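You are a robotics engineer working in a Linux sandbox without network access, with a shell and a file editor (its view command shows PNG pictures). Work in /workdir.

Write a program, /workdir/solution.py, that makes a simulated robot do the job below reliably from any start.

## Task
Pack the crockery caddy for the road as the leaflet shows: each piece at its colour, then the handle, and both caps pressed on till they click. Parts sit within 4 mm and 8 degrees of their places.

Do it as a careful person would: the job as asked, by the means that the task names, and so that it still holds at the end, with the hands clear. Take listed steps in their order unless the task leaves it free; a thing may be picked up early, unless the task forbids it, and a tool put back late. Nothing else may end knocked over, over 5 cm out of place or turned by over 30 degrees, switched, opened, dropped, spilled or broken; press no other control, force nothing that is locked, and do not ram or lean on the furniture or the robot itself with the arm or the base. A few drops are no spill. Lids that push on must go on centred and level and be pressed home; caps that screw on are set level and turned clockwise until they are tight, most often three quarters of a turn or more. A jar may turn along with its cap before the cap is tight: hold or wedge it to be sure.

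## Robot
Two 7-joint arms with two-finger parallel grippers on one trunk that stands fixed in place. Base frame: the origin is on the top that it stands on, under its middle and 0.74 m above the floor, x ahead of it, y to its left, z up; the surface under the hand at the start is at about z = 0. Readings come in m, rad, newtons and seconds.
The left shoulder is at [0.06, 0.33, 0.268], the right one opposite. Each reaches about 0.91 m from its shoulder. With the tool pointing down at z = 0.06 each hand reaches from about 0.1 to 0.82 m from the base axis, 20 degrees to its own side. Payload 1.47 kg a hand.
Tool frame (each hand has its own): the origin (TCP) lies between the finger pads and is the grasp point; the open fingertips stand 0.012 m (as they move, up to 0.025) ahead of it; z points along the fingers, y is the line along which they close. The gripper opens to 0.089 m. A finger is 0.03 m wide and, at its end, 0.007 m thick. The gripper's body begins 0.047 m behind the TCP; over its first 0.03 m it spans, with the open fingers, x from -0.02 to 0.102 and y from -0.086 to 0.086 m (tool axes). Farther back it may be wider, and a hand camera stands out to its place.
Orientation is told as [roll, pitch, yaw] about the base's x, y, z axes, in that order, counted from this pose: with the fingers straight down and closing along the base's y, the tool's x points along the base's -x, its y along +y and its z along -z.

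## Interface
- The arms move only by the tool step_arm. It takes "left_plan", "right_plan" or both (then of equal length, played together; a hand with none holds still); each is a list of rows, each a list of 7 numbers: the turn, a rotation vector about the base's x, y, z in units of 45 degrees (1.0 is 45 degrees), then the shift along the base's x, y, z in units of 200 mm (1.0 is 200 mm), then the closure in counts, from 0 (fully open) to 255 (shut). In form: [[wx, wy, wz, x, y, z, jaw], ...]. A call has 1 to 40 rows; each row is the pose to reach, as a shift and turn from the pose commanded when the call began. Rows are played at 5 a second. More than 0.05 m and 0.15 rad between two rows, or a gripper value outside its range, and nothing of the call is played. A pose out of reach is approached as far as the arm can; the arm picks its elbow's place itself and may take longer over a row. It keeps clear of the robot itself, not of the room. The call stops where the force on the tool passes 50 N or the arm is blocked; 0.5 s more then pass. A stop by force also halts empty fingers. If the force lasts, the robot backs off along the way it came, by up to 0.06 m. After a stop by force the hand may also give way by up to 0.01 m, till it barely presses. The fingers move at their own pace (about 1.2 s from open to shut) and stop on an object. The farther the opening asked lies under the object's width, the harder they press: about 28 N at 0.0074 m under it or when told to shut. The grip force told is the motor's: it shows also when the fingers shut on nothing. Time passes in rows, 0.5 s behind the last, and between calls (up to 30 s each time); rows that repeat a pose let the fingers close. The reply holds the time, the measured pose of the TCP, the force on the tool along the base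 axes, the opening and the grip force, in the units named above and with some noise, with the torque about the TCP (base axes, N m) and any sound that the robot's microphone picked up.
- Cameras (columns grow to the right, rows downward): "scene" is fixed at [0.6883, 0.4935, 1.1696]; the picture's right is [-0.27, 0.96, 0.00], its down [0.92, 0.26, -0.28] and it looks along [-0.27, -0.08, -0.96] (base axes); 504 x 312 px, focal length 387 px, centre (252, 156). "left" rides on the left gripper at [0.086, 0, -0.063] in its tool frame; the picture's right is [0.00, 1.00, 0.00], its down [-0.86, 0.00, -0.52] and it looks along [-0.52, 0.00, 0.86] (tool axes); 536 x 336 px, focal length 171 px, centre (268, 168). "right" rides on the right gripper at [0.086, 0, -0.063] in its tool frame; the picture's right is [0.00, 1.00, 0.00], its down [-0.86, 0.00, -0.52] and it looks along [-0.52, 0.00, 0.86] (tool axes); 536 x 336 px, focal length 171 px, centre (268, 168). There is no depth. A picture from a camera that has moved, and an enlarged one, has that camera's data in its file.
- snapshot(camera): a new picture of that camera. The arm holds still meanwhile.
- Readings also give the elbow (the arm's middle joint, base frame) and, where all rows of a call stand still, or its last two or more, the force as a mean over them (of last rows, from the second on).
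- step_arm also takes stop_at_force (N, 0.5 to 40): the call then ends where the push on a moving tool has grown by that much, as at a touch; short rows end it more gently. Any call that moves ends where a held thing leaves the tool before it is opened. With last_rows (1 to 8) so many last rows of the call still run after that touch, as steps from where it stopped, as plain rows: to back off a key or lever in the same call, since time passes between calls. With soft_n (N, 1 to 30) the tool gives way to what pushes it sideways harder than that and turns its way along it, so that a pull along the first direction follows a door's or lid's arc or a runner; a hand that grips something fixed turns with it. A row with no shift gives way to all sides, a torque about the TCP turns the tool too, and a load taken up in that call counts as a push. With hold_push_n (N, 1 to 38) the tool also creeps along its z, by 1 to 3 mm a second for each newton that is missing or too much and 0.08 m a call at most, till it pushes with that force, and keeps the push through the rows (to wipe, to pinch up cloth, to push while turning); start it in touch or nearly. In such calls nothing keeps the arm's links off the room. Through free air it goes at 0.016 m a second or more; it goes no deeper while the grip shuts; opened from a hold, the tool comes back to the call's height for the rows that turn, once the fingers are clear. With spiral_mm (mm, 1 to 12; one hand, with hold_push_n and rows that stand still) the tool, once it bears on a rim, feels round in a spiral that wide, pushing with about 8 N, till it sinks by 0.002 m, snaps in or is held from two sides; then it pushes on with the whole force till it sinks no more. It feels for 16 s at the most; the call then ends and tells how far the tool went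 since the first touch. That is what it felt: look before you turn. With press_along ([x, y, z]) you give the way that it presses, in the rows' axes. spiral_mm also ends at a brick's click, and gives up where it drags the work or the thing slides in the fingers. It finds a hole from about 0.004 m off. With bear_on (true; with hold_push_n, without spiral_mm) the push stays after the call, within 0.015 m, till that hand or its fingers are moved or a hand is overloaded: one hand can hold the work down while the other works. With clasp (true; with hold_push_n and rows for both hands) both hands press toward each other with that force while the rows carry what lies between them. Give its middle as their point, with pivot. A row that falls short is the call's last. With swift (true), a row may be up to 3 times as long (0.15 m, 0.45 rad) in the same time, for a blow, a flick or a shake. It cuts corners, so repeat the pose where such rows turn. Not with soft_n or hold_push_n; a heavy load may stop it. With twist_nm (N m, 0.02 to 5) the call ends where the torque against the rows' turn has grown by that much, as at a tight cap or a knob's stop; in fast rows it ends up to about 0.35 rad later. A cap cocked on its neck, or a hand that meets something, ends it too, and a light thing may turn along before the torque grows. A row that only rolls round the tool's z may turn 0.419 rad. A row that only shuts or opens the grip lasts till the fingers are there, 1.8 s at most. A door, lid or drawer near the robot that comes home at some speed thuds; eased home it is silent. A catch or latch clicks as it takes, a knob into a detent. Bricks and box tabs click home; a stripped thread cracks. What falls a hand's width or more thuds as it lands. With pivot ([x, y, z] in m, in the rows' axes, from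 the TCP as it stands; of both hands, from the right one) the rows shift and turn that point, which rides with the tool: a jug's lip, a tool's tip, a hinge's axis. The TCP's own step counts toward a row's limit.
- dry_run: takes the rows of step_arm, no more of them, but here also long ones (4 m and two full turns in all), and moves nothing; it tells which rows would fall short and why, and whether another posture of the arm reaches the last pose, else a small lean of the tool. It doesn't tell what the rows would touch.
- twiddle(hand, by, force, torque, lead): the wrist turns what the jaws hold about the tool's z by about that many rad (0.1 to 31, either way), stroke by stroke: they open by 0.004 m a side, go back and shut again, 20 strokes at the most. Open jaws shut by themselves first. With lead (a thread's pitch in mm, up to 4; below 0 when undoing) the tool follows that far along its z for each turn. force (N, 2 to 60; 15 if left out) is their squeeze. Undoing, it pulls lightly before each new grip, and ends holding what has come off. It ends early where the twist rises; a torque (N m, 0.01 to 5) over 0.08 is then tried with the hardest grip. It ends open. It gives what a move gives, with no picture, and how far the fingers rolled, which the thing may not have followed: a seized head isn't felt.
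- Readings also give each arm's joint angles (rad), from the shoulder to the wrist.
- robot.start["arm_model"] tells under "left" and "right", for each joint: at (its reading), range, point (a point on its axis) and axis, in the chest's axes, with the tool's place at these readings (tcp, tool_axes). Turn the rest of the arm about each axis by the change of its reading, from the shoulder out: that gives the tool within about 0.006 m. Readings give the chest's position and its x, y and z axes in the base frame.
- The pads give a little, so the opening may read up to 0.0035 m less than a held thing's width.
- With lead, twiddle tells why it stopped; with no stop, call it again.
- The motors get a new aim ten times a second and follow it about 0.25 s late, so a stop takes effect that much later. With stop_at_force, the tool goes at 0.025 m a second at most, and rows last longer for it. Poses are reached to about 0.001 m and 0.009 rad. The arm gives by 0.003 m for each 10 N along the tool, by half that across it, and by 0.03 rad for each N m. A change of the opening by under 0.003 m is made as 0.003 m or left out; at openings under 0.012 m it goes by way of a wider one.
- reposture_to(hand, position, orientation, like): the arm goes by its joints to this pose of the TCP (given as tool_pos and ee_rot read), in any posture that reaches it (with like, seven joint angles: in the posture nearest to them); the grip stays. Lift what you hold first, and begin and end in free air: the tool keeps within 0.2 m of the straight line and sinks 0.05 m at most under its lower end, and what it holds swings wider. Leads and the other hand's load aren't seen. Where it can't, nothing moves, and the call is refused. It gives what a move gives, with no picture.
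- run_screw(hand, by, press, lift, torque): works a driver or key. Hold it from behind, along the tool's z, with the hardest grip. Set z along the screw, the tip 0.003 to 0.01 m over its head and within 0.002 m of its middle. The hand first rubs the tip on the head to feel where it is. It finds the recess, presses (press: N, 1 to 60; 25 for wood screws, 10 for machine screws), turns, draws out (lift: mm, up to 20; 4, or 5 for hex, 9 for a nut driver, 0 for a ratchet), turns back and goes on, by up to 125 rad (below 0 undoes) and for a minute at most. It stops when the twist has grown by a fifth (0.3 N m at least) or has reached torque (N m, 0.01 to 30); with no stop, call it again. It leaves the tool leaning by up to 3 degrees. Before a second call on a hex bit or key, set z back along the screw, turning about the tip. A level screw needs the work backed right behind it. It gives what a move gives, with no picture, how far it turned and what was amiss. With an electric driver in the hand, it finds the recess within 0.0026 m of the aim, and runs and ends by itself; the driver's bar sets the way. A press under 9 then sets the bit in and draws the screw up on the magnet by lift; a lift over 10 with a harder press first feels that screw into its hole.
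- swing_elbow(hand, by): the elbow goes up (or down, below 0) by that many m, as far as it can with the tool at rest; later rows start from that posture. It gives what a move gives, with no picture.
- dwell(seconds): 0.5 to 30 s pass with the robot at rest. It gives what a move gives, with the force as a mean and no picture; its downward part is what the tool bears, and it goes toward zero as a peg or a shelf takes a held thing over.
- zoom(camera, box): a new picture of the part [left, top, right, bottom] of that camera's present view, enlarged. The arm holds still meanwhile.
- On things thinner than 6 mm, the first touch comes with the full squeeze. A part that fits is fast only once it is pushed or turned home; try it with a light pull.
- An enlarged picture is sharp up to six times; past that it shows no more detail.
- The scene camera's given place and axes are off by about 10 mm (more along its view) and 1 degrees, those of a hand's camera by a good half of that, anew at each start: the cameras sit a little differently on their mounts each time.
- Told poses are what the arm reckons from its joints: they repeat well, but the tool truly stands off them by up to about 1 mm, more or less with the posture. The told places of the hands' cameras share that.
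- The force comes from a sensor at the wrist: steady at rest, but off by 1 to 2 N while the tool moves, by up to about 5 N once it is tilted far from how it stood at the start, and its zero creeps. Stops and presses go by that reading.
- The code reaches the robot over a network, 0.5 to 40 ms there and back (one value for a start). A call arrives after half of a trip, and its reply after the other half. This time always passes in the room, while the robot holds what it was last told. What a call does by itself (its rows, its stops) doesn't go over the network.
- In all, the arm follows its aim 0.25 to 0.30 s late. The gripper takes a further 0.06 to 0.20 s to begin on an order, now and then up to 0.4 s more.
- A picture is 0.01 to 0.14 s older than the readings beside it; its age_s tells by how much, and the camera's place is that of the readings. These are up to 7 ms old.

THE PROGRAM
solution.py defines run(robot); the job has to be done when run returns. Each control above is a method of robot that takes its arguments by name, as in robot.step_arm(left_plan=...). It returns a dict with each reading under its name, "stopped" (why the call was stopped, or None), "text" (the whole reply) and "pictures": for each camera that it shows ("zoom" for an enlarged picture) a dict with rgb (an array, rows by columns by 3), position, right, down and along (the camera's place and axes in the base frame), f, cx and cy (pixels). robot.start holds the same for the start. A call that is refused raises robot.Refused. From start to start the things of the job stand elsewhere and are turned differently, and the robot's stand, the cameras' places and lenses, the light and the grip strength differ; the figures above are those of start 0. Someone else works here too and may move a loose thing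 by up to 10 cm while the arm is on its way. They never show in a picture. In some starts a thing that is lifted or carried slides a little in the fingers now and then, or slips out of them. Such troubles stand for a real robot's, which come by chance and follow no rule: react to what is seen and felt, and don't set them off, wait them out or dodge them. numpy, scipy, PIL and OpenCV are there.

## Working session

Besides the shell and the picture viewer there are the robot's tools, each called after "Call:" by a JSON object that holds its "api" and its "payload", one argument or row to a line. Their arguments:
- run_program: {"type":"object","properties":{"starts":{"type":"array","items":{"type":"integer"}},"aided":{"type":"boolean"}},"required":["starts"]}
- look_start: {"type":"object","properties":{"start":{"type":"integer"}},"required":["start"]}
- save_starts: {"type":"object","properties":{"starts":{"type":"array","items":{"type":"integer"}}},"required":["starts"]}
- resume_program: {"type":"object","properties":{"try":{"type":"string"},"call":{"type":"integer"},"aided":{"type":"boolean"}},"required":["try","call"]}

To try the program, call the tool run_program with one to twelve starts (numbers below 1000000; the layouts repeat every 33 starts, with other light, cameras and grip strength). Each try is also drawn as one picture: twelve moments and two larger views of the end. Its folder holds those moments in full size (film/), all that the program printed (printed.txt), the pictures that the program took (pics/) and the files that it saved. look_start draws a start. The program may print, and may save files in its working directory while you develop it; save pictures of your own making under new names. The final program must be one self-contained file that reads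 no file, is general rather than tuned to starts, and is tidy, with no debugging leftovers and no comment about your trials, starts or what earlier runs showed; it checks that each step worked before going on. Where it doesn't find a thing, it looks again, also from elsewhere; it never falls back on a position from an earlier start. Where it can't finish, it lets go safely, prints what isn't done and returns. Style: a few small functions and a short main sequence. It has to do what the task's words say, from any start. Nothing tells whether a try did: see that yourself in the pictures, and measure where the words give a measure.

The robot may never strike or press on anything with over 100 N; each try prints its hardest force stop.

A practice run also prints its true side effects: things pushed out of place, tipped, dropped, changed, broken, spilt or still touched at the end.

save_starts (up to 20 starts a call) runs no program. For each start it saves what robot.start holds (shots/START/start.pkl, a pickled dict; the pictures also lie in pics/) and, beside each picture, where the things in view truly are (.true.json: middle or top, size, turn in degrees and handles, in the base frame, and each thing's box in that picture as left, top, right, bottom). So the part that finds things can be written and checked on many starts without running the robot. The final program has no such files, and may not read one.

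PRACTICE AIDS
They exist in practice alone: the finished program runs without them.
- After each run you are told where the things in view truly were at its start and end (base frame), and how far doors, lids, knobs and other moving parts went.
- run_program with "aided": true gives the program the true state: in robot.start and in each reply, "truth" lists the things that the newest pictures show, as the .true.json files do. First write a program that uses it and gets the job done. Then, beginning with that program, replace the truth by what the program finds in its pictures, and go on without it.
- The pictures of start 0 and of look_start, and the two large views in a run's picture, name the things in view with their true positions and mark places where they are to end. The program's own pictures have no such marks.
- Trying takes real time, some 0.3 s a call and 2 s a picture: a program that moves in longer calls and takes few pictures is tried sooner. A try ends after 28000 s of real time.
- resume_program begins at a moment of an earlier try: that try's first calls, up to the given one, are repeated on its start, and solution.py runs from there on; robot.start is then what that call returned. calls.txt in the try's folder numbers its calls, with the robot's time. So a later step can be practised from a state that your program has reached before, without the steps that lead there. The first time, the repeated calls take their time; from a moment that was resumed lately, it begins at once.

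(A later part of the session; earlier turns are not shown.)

View /workdir/v/b.png

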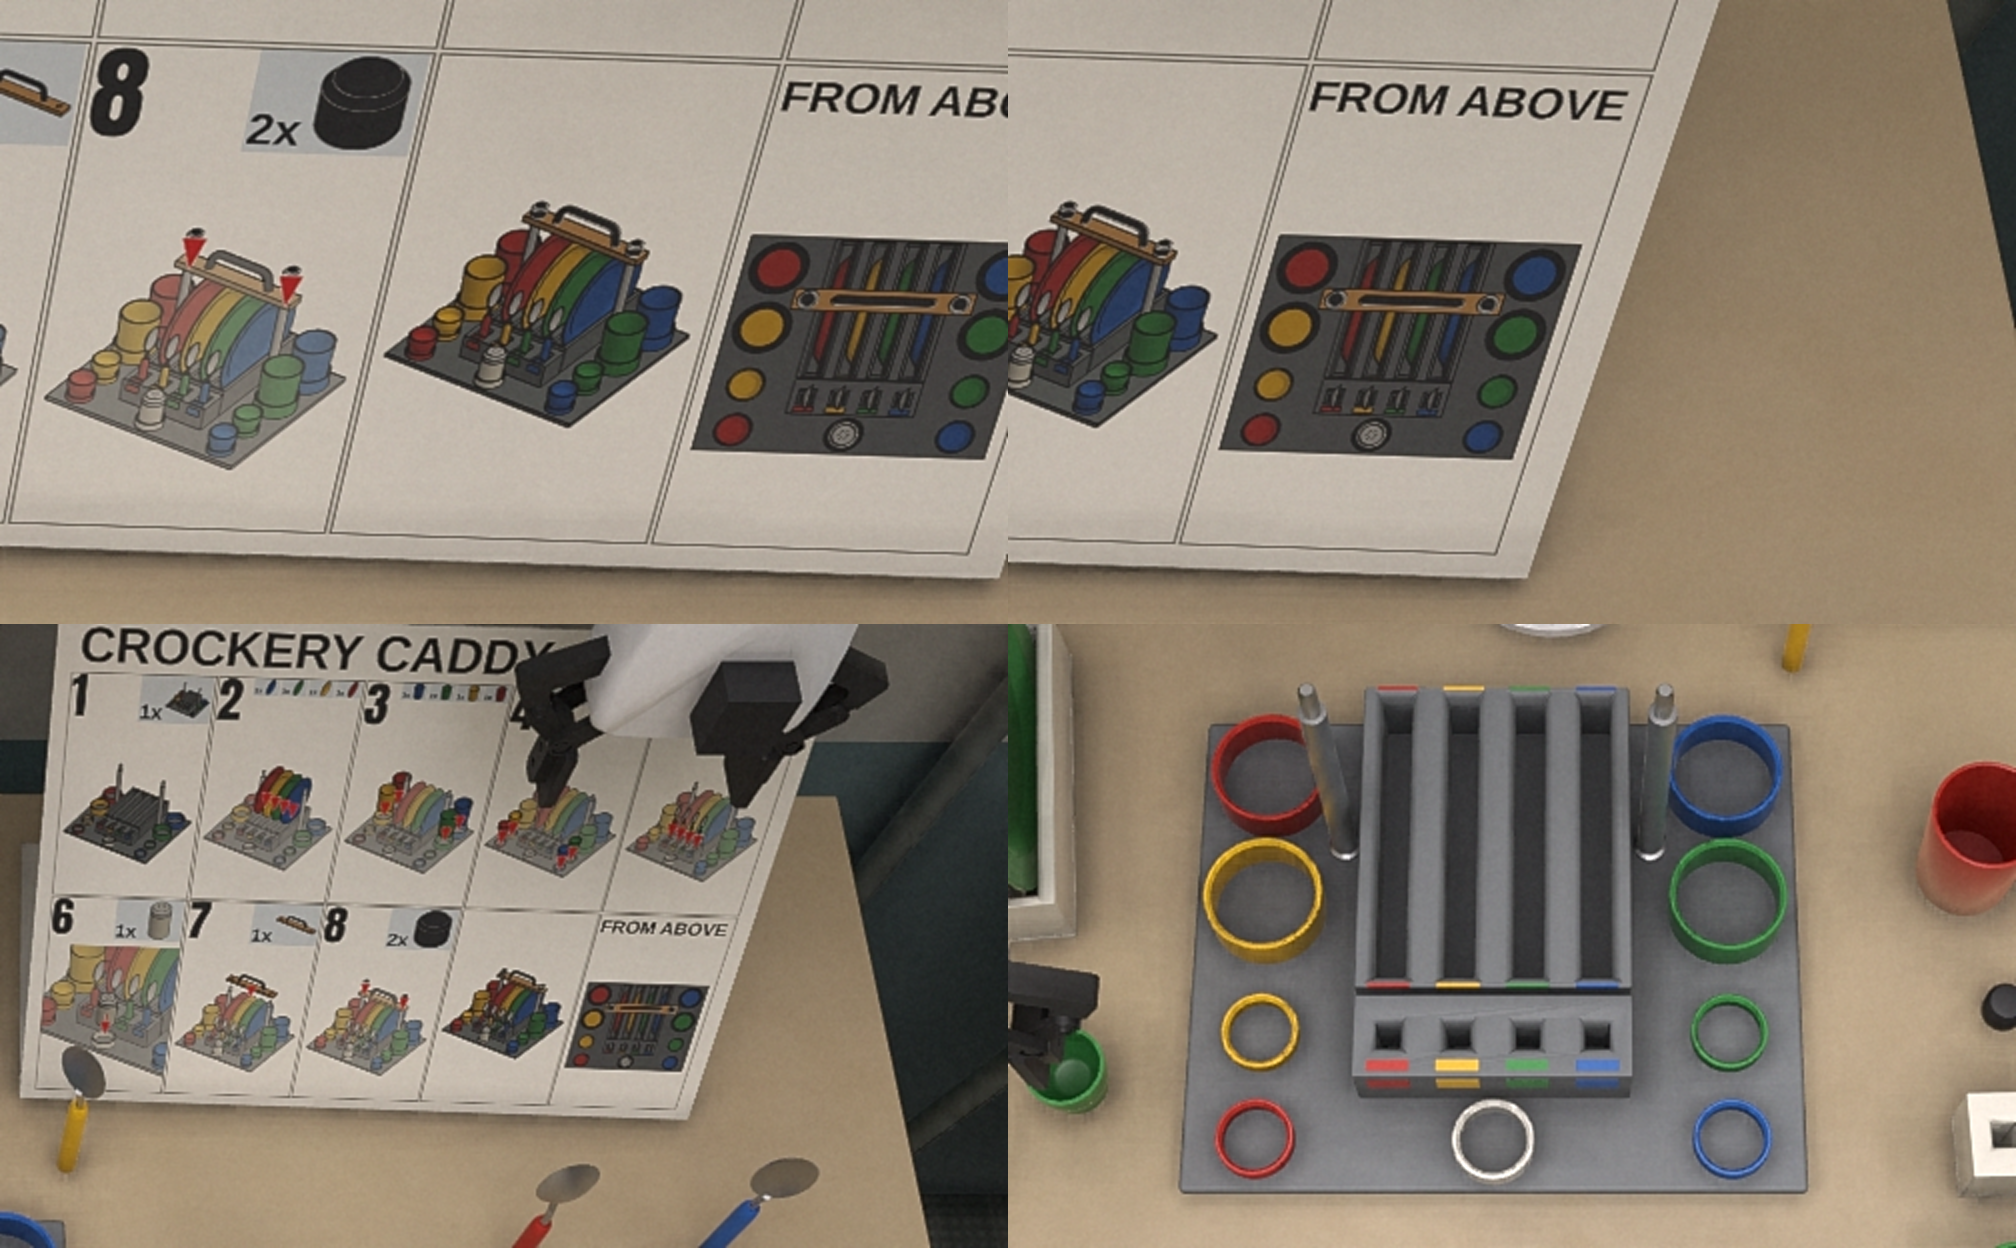

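View /workdir/v/c.png

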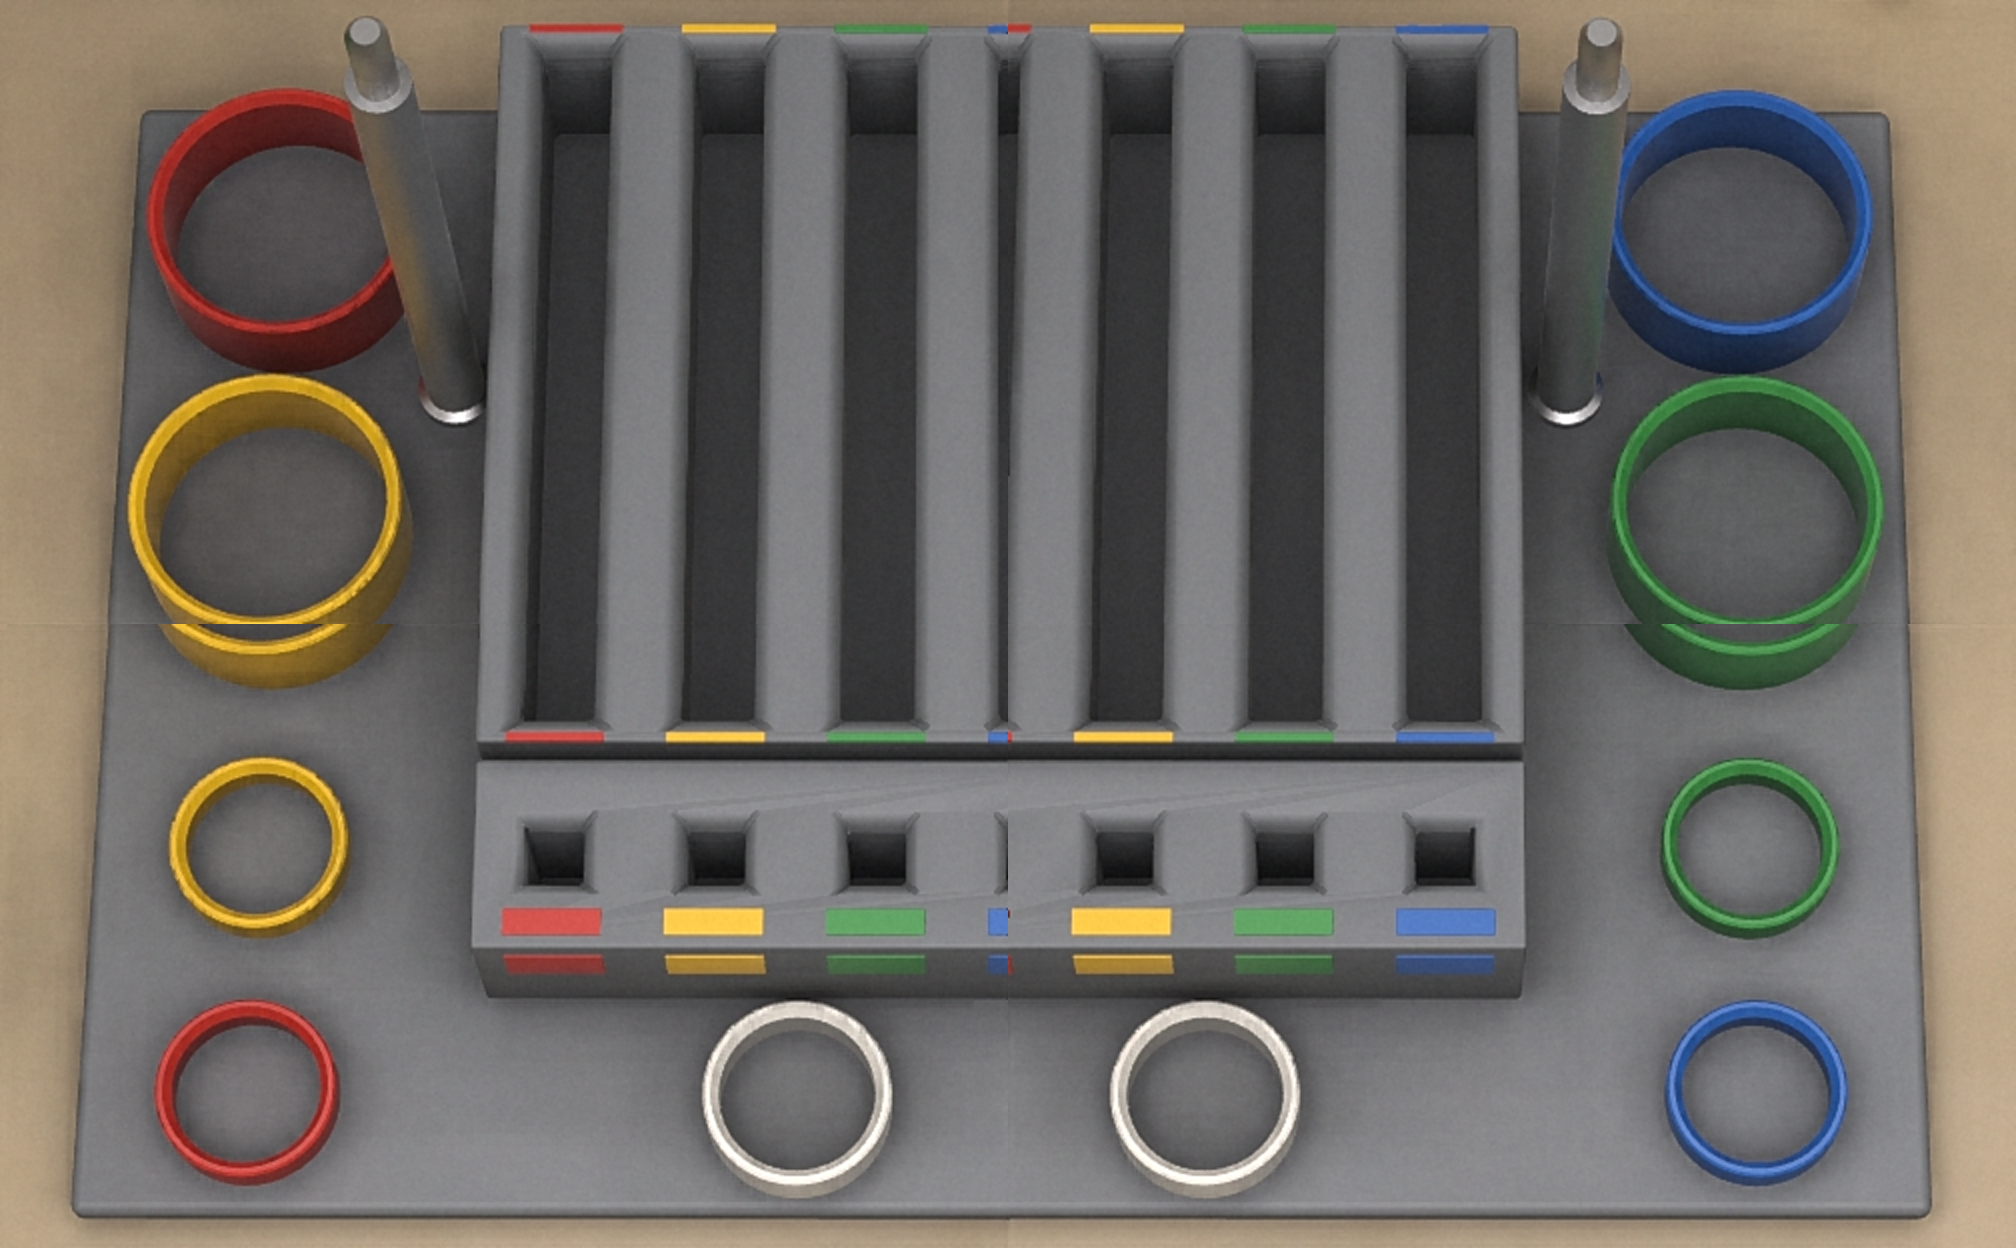

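View /workdir/v/d.png

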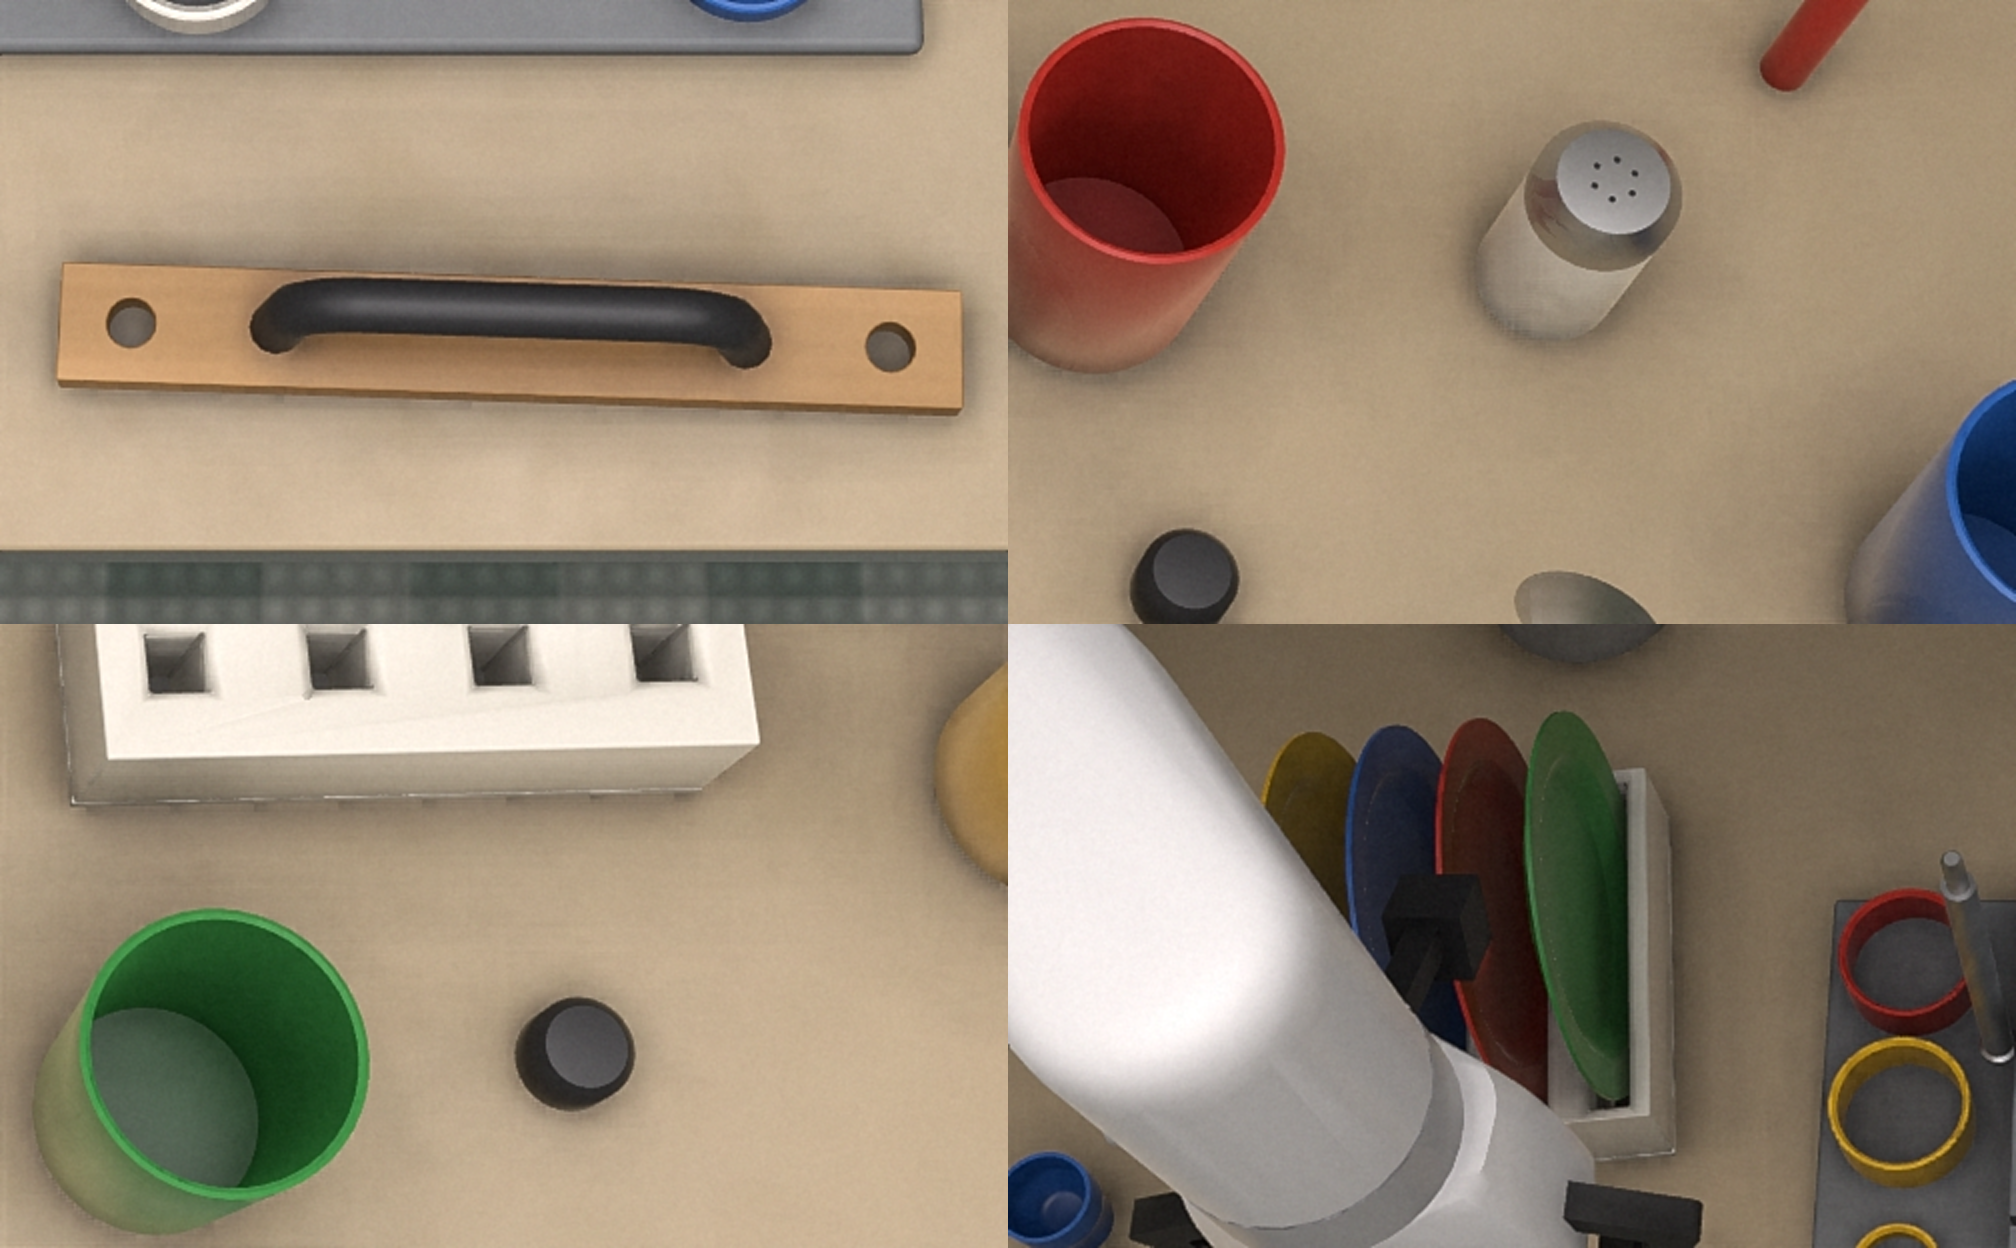

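View /workdir/runs/002_start2/film.png

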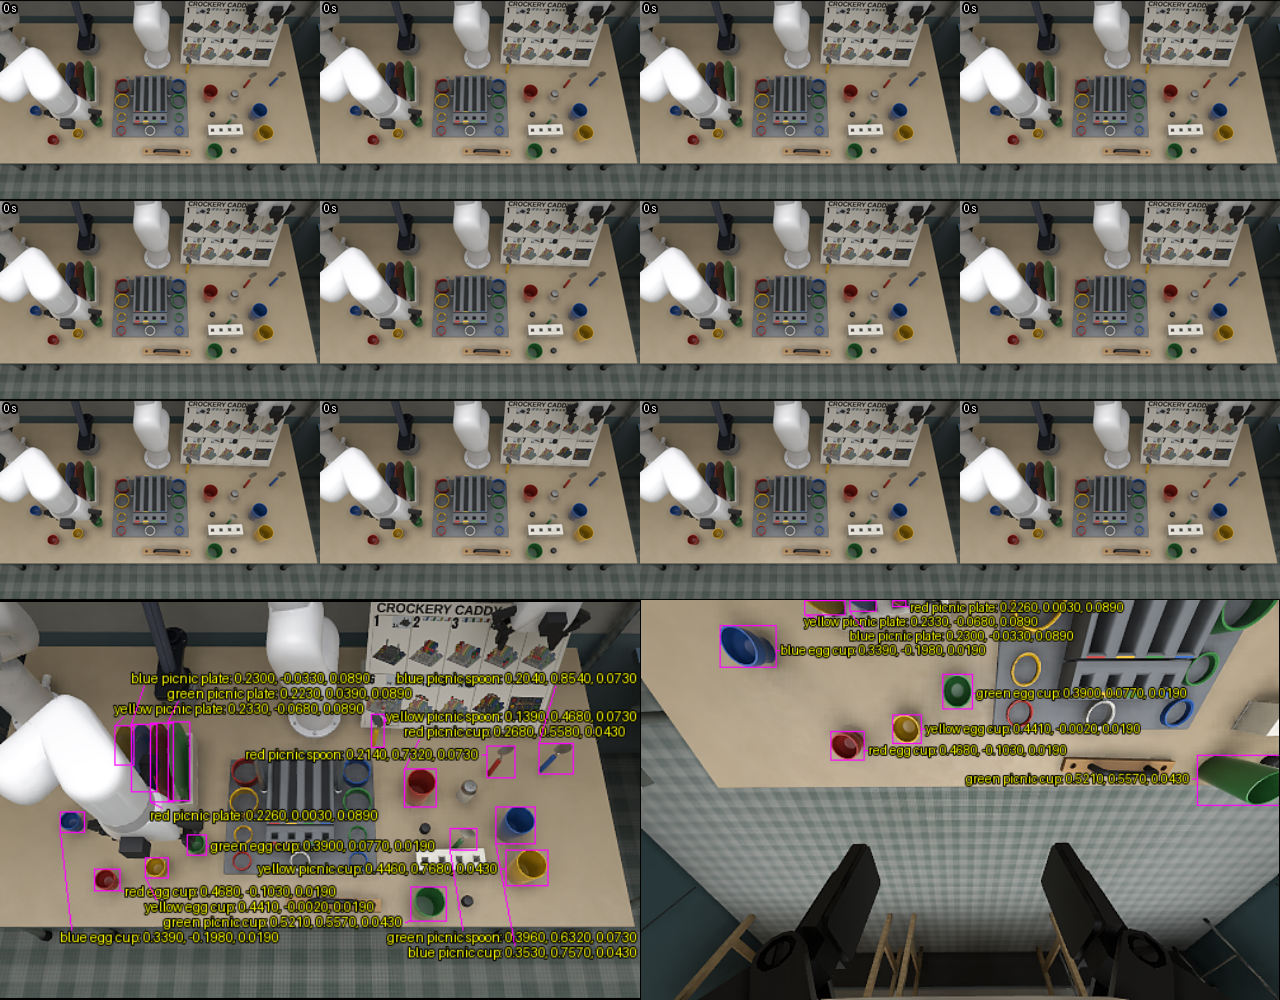

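View /workdir/v/sc4.png

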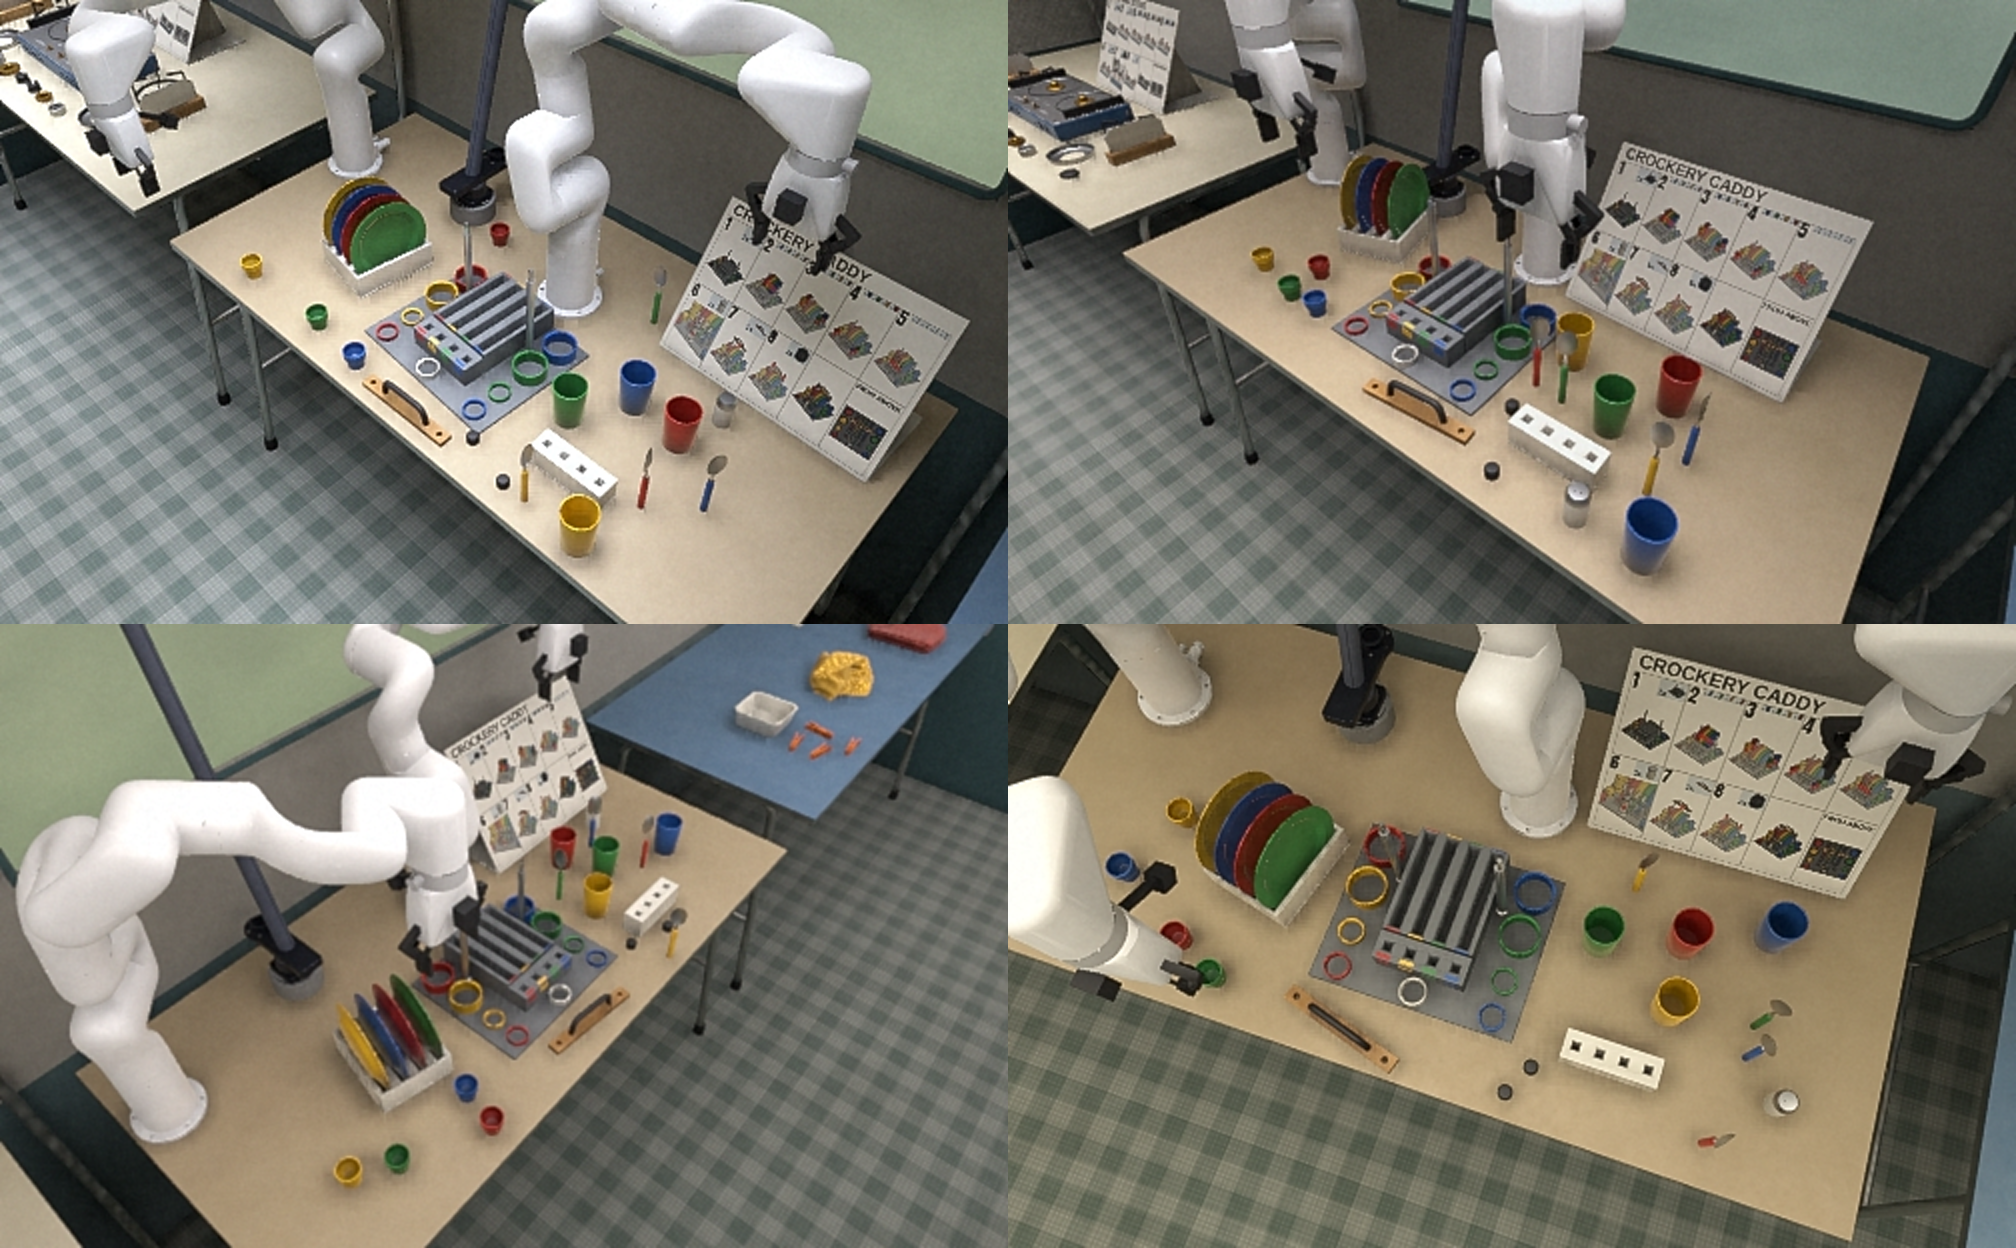

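View /workdir/v/sc8.png

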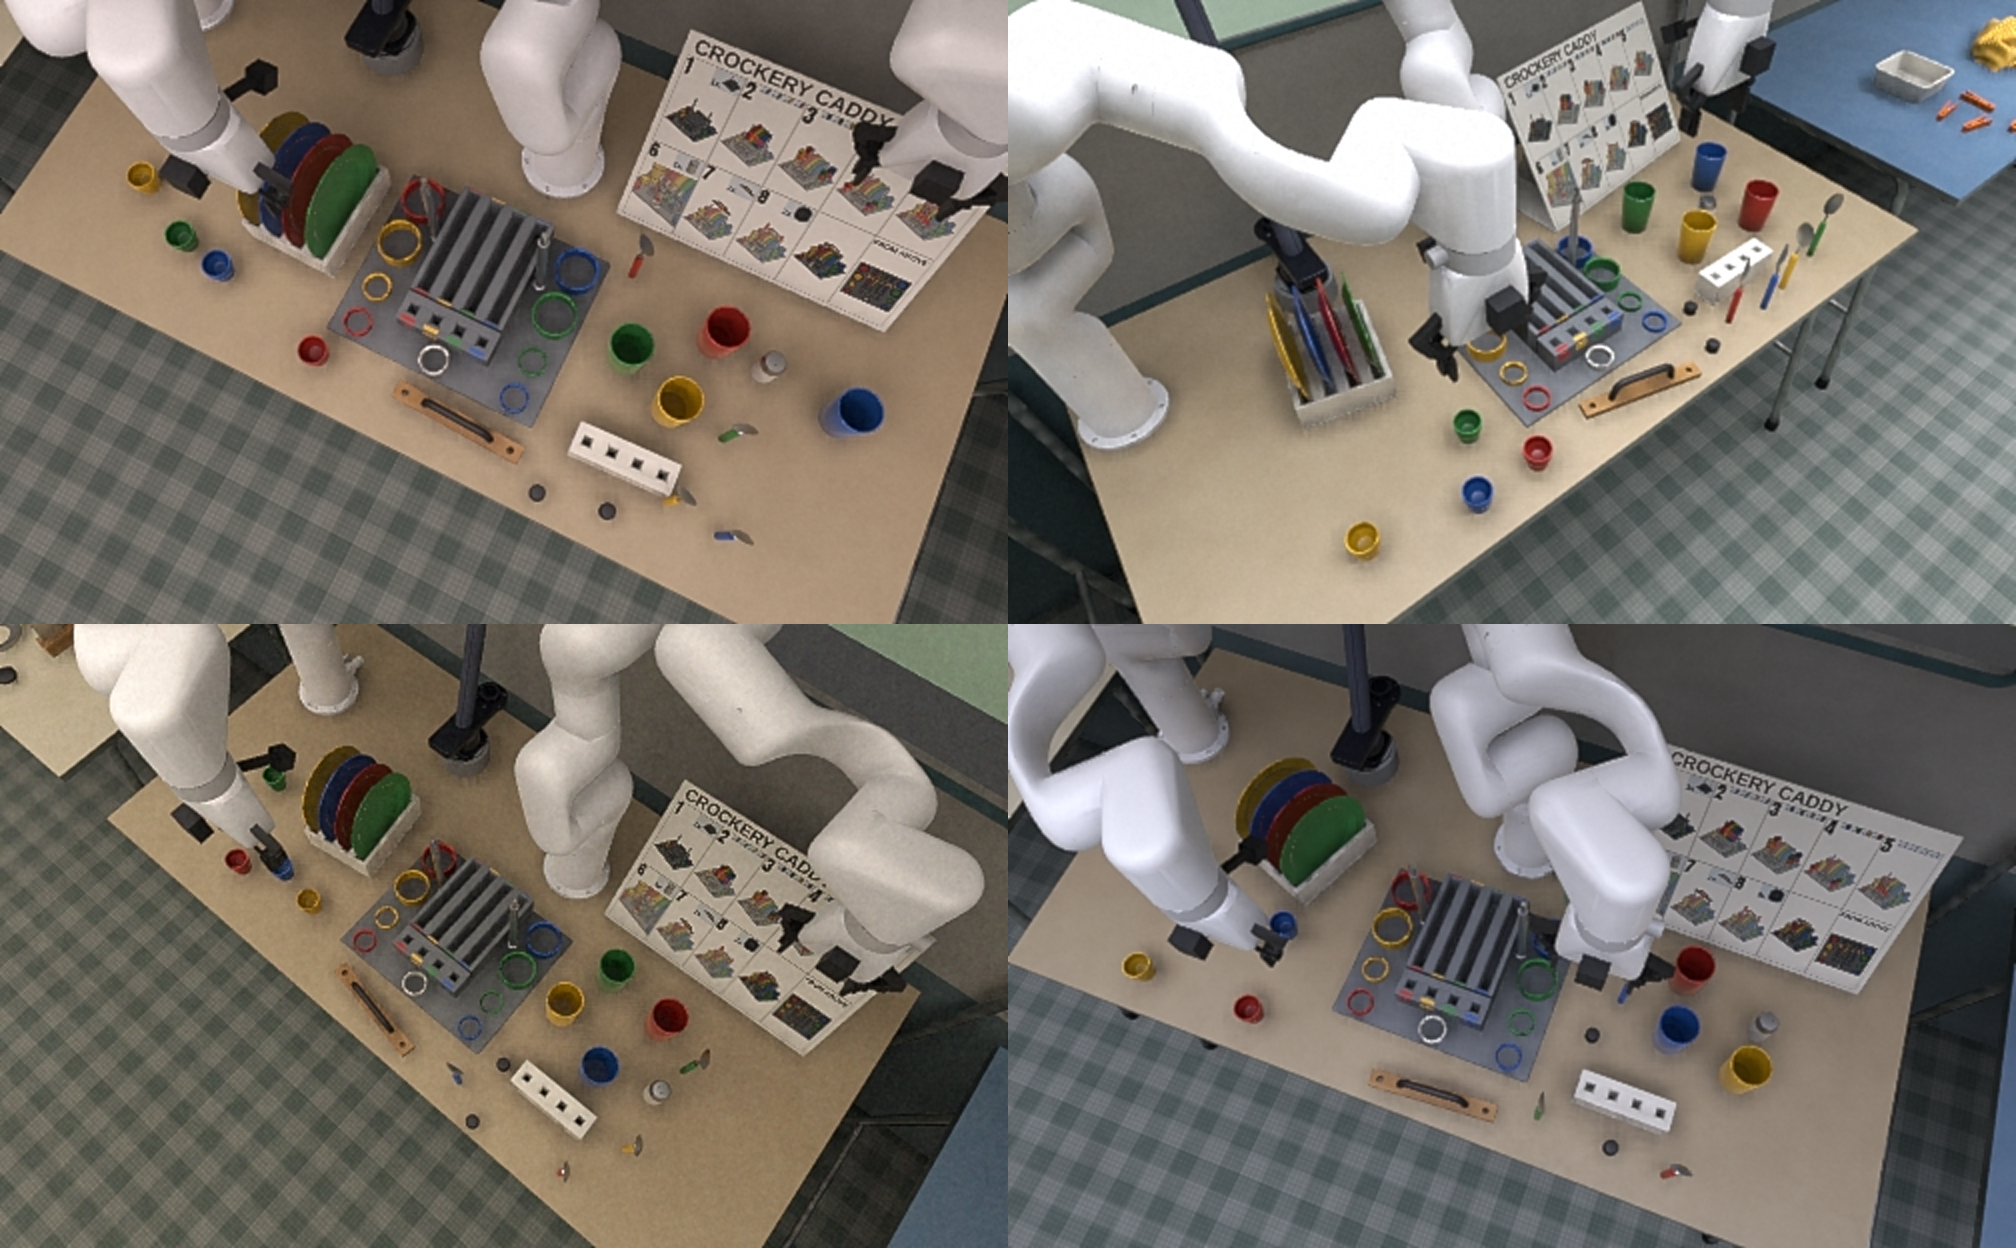

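```bash
cd /workdir; python3 -c "
import json,numpy as np
for k in range(20):
    T={t['name']:t for t in json.load(open(f'shots/{k}/pics/000_scene.true.json'))['things']}
    s=f'{k:2d} '
    pl=sorted([t for n,t in T.items() if 'plate' in n],key=lambda t:t['centre'][1])
    s+='P '+''.join(t['name'][0] for t in pl)+f\" {np.mean([t['centre'] for t in pl],0)[:2].round(2)} yaw {[int(t['yaw']) for t in pl]} tilt {[t['tilt'] for t in pl]}\"
    for kind in ['picnic cup','egg cup','spoon']:
        s+='\n     '+kind[-5:]+' '+' '.join(f\"({t['centre'][0]:.2f},{t['centre'][1]:.2f},{t['centre'][2]:.3f})\" for n,t in T.items() if kind in n)
    print(s, len(T))
"
```

```text
 0 P ybrg [0.36 0.03] yaw [97, 97, 97, 97] tilt [86, 86, 86, 86]
     c cup (0.26,0.84,0.043) (0.31,0.57,0.043) (0.49,0.77,0.043) (0.31,0.66,0.043)
     g cup (0.41,-0.15,0.019) (0.22,-0.12,0.019) (0.50,-0.18,0.019) (0.51,0.03,0.019)
     spoon (0.14,0.42,0.073) (0.50,0.58,0.073) (0.38,0.71,0.073) (0.50,0.64,0.073) 16
 1 P ybrg [0.25 0.02] yaw [100, 100, 100, 100] tilt [86, 86, 86, 86]
     c cup (0.51,0.67,0.043) (0.33,0.54,0.043) (0.29,0.69,0.043) (0.41,0.80,0.043)
     g cup (0.43,0.09,0.019) (0.45,-0.08,0.019) (0.39,-0.19,0.019) (0.40,-0.01,0.019)
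     spoon (0.51,0.60,0.073) (0.20,0.51,0.073) (0.25,0.61,0.073) (0.38,0.64,0.073) 16
 2 P ybrg [ 0.23 -0.01] yaw [96, 96, 96, 96] tilt [86, 86, 86, 86]
     c cup (0.27,0.56,0.043) (0.45,0.77,0.043) (0.52,0.56,0.043) (0.35,0.76,0.043)
     g cup (0.47,-0.10,0.019) (0.44,-0.00,0.019) (0.39,0.08,0.019) (0.34,-0.20,0.019)
     spoon (0.21,0.73,0.073) (0.14,0.47,0.073) (0.40,0.63,0.073) (0.20,0.85,0.073) 16
 3 P ybrg [0.28 0.02] yaw [99, 99, 99, 99] tilt [86, 86, 86, 86]
     c cup (0.22,0.81,0.043) (0.34,0.59,0.043) (0.39,0.79,0.043) (0.21,0.70,0.043)
     g cup (0.51,-0.13,0.019) (0.47,0.02,0.019) (0.28,-0.15,0.019) (0.47,-0.05,0.019)
     spoon (0.52,0.47,0.073) (0.54,0.66,0.073) (0.19,0.56,0.073) (0.33,0.70,0.073) 16
 4 P ybrg [ 0.25 -0.03] yaw [81, 81, 81, 81] tilt [86, 86, 86, 86]
     c cup (0.20,0.69,0.043) (0.46,0.69,0.043) (0.29,0.52,0.043) (0.19,0.59,0.043)
     g cup (0.03,0.11,0.019) (0.45,-0.18,0.019) (0.45,0.04,0.019) (0.46,0.16,0.019)
     spoon (0.34,0.72,0.073) (0.46,0.58,0.073) (0.00,0.49,0.073) (0.28,0.80,0.073) 16
 5 P ybrg [ 0.17 -0.01] yaw [108, 108, 108, 108] tilt [86, 86, 86, 86]
     c cup (0.24,0.70,0.043) (0.25,0.52,0.043) (0.34,0.64,0.043) (0.49,0.78,0.043)
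     g cup (0.35,-0.01,0.019) (0.41,-0.12,0.019) (0.43,0.00,0.019) (0.43,0.08,0.019)
     spoon (0.33,0.50,0.073) (0.40,0.74,0.073) (0.34,0.56,0.073) (0.32,0.76,0.073) 16
 6 P ybrg [ 0.28 -0.01] yaw [77, 77, 77, 77] tilt [86, 86, 86, 86]
     c cup (0.18,0.62,0.043) (0.34,0.54,0.043) (0.28,0.66,0.043) (0.34,0.81,0.043)
     g cup (0.51,0.01,0.019) (0.39,-0.21,0.019) (0.44,-0.14,0.019) (0.43,0.03,0.019)
     spoon (0.33,0.73,0.073) (0.53,0.53,0.073) (0.25,0.52,0.073) (0.20,0.71,0.073) 16
 7 P ybrg [ 0.29 -0.03] yaw [76, 76, 76, 76] tilt [86, 86, 86, 86]
     c cup (0.22,0.61,0.043) (0.33,0.62,0.043) (0.26,0.49,0.043) (0.17,0.74,0.043)
     g cup (0.46,-0.12,0.019) (0.27,-0.21,0.019) (0.50,-0.05,0.019) (0.39,-0.25,0.019)
     spoon (0.50,0.72,0.073) (0.15,0.52,0.073) (0.31,0.75,0.073) (0.36,0.75,0.073) 16
 8 P ybrg [0.29 0.03] yaw [88, 88, 88, 88] tilt [86, 86, 86, 86]
     c cup (0.22,0.65,0.043) (0.34,0.63,0.043) (0.30,0.54,0.043) (0.25,0.84,0.043)
     g cup (0.49,0.14,0.019) (0.37,-0.22,0.019) (0.43,-0.12,0.019) (0.44,-0.04,0.019)
     spoon (0.18,0.50,0.073) (0.46,0.67,0.073) (0.34,0.71,0.073) (0.47,0.75,0.073) 16
 9 P ybrg [ 0.18 -0.04] yaw [77, 77, 77, 77] tilt [86, 86, 86, 86]
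     c cup (0.35,0.76,0.043) (0.34,0.60,0.043) (0.22,0.58,0.043) (0.21,0.78,0.043)
     g cup (0.50,0.12,0.019) (0.47,-0.14,0.019) (0.41,0.06,0.019) (0.50,0.01,0.019)
     spoon (0.49,0.53,0.073) (0.50,0.67,0.073) (0.47,0.78,0.073) (0.51,0.60,0.073) 16
10 P ybrg [ 0.25 -0.04] yaw [98, 98, 98, 98] tilt [86, 86, 86, 86]
     c cup (0.21,0.63,0.043) (0.30,0.48,0.043) (0.20,0.51,0.043) (0.35,0.59,0.043)
     g cup (0.46,-0.16,0.019) (0.43,-0.00,0.019) (0.29,-0.24,0.019) (0.42,-0.09,0.019)
     spoon (0.51,0.64,0.073) (0.41,0.70,0.073) (0.25,0.70,0.073) (0.50,0.42,0.073) 16
11 P ybrg [ 0.19 -0.02] yaw [69, 69, 69, 69] tilt [86, 86, 86, 86]
     c cup (0.20,0.65,0.043) (0.33,0.76,0.043) (0.30,0.65,0.043)
     g cup (0.50,0.02,0.019) (0.50,-0.17,0.019) (0.28,-0.21,0.019) (0.35,0.01,0.019)
     spoon (0.51,0.70,0.073) (0.26,0.51,0.073) (0.49,0.50,0.073) (0.27,0.56,0.073) 16
12 P ybrg [0.2  0.01] yaw [96, 96, 96, 96] tilt [86, 86, 86, 86]
     c cup (0.26,0.68,0.043) (0.31,0.54,0.043) (0.20,0.55,0.043) (0.46,0.74,0.043)
     g cup (0.18,-0.13,0.019) (0.35,-0.12,0.019) (0.41,0.00,0.019) (0.47,0.09,0.019)
     spoon (0.52,0.46,0.073) (0.27,0.76,0.073) (0.37,0.66,0.073) (0.42,0.82,0.073) 16
13 P ybrg [ 0.18 -0.03] yaw [53, 53, 53, 53] tilt [86, 86, 86, 86]
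     c cup (0.29,0.78,0.043) (0.30,0.51,0.043) (0.41,0.74,0.043) (0.26,0.65,0.043)
     g cup (0.49,-0.06,0.019) (0.43,0.04,0.019) (0.36,-0.04,0.019) (0.51,0.10,0.019)
     spoon (0.18,0.67,0.073) (0.51,0.46,0.073) (0.16,0.59,0.073) (0.17,0.72,0.073) 16
14 P ybrg [0.2  0.02] yaw [94, 94, 94, 94] tilt [86, 86, 86, 86]
     c cup (0.18,0.56,0.043) (0.18,0.65,0.043) (0.26,0.78,0.043) (0.34,0.55,0.043)
     g cup (0.45,0.08,0.019) (0.41,0.00,0.019) (0.44,-0.15,0.019) (0.26,-0.12,0.019)
     spoon (0.54,0.43,0.073) (0.42,0.78,0.073) (0.51,0.51,0.073) (0.47,0.71,0.073) 16
15 P ybrg [ 0.22 -0.  ] yaw [113, 113, 113, 113] tilt [86, 86, 86, 86]
     c cup (0.51,0.64,0.043) (0.46,0.79,0.043) (0.20,0.69,0.043) (0.32,0.75,0.043)
     g cup (0.38,-0.19,0.019) (0.50,0.04,0.019) (0.47,-0.14,0.019) (0.49,-0.05,0.019)
     spoon (0.19,0.52,0.073) (0.36,0.62,0.073) (0.32,0.58,0.073) (0.36,0.51,0.073) 16
16 P ybrg [ 0.26 -0.05] yaw [66, 66, 66, 66] tilt [86, 86, 86, 86]
     c cup (0.41,0.81,0.043) (0.20,0.58,0.043) (0.22,0.71,0.043) (0.51,0.56,0.043)
     g cup (0.30,0.10,0.019) (0.42,-0.18,0.019) (0.43,-0.07,0.019) (0.41,0.06,0.019)
     spoon (0.36,0.73,0.073) (0.24,0.83,0.073) (0.55,0.45,0.073) (0.52,0.66,0.073) 16
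17 P ybrg [ 0.27 -0.01] yaw [100, 100, 100, 100] tilt [86, 86, 86, 86]
     c cup (0.19,0.75,0.043) (0.29,0.84,0.043) (0.19,0.54,0.043) (0.34,0.63,0.043)
     g cup (0.49,-0.17,0.019) (0.42,-0.01,0.019) (0.40,0.07,0.019) (0.51,0.09,0.019)
     spoon (0.53,0.33,0.073) (0.46,0.72,0.073) (0.27,0.60,0.073) (0.40,0.73,0.073) 16
18 P ybrg [ 0.28 -0.02] yaw [104, 104, 104, 104] tilt [86, 86, 86, 86]
     c cup (0.27,0.67,0.043) (0.48,0.82,0.043) (0.24,0.54,0.043) (0.21,0.81,0.043)
     g cup (0.43,0.06,0.019) (0.45,-0.07,0.019) (0.38,-0.17,0.019) (0.47,-0.17,0.019)
     spoon (0.34,0.78,0.073) (0.28,0.75,0.073) (0.47,0.75,0.073) (0.48,0.48,0.073) 16
19 P ybrg [ 0.21 -0.02] yaw [120, 120, 120, 120] tilt [86, 86, 86, 86]
     c cup (0.45,0.79,0.043) (0.34,0.57,0.043) (0.26,0.54,0.043) (0.21,0.81,0.043)
     g cup (0.39,0.01,0.019) (0.35,-0.18,0.019) (0.49,-0.15,0.019) (0.42,-0.09,0.019)
     spoon (0.21,0.62,0.073) (0.39,0.73,0.073) (0.16,0.53,0.073) (0.45,0.66,0.077) 16
```

```bash
cd /workdir; python3 -c "
import json,glob
seen=set()
for f in sorted(glob.glob('shots/*/pics/*.true.json')):
    for t in json.load(open(f))['things']:
        if not any(t['name'].startswith(c) for c in ['red','yellow','green','blue']):
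            print(f,t)
print([t for t in json.load(open('shots/19/pics/000_scene.true.json'))['things'] if 'spoon' in t['name']])
"
```

```text
shots/11/pics/000_left.true.json {'name': 'salt pot', 'centre': [0.244, 0.777, 0.031], 'size': [0.034, 0.034, 0.062], 'yaw': 45.0, 'tilt': 0, 'foot_top_z': [0.0, 0.062], 'box': [416, 41, 471, 69]}
shots/11/pics/000_right.true.json {'name': 'salt pot', 'centre': [0.244, 0.777, 0.031], 'size': [0.034, 0.034, 0.062], 'yaw': 45.0, 'tilt': 0, 'foot_top_z': [0.0, 0.062]}
shots/11/pics/000_scene.true.json {'name': 'salt pot', 'centre': [0.244, 0.777, 0.031], 'size': [0.034, 0.034, 0.062], 'yaw': 45.0, 'tilt': 0, 'foot_top_z': [0.0, 0.062], 'box': [369, 194, 386, 209]}
[{'name': 'red picnic spoon', 'centre': [0.206, 0.623, 0.073], 'size': [0.012, 0.032, 0.146], 'yaw': 114.0, 'tilt': 0, 'foot_top_z': [0.0, 0.146], 'box': [346, 147, 362, 167]}, {'name': 'yellow picnic spoon', 'centre': [0.385, 0.729, 0.073], 'size': [0.012, 0.032, 0.146], 'yaw': -5.0, 'tilt': 0, 'foot_top_z': [0.0, 0.146], 'box': [363, 226, 384, 236]}, {'name': 'green picnic spoon', 'centre': [0.157, 0.526, 0.073], 'size': [0.012, 0.032, 0.146], 'yaw': -168.0, 'tilt': 0, 'foot_top_z': [0.0, 0.146], 'box': [321, 122, 337, 142]}, {'name': 'blue picnic spoon', 'centre': [0.454, 0.656, 0.077], 'size': [0.012, 0.032, 0.146], 'yaw': 146.0, 'tilt': 0, 'foot_top_z': [0.004, 0.15], 'box': [334, 237, 349, 248]}]
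```

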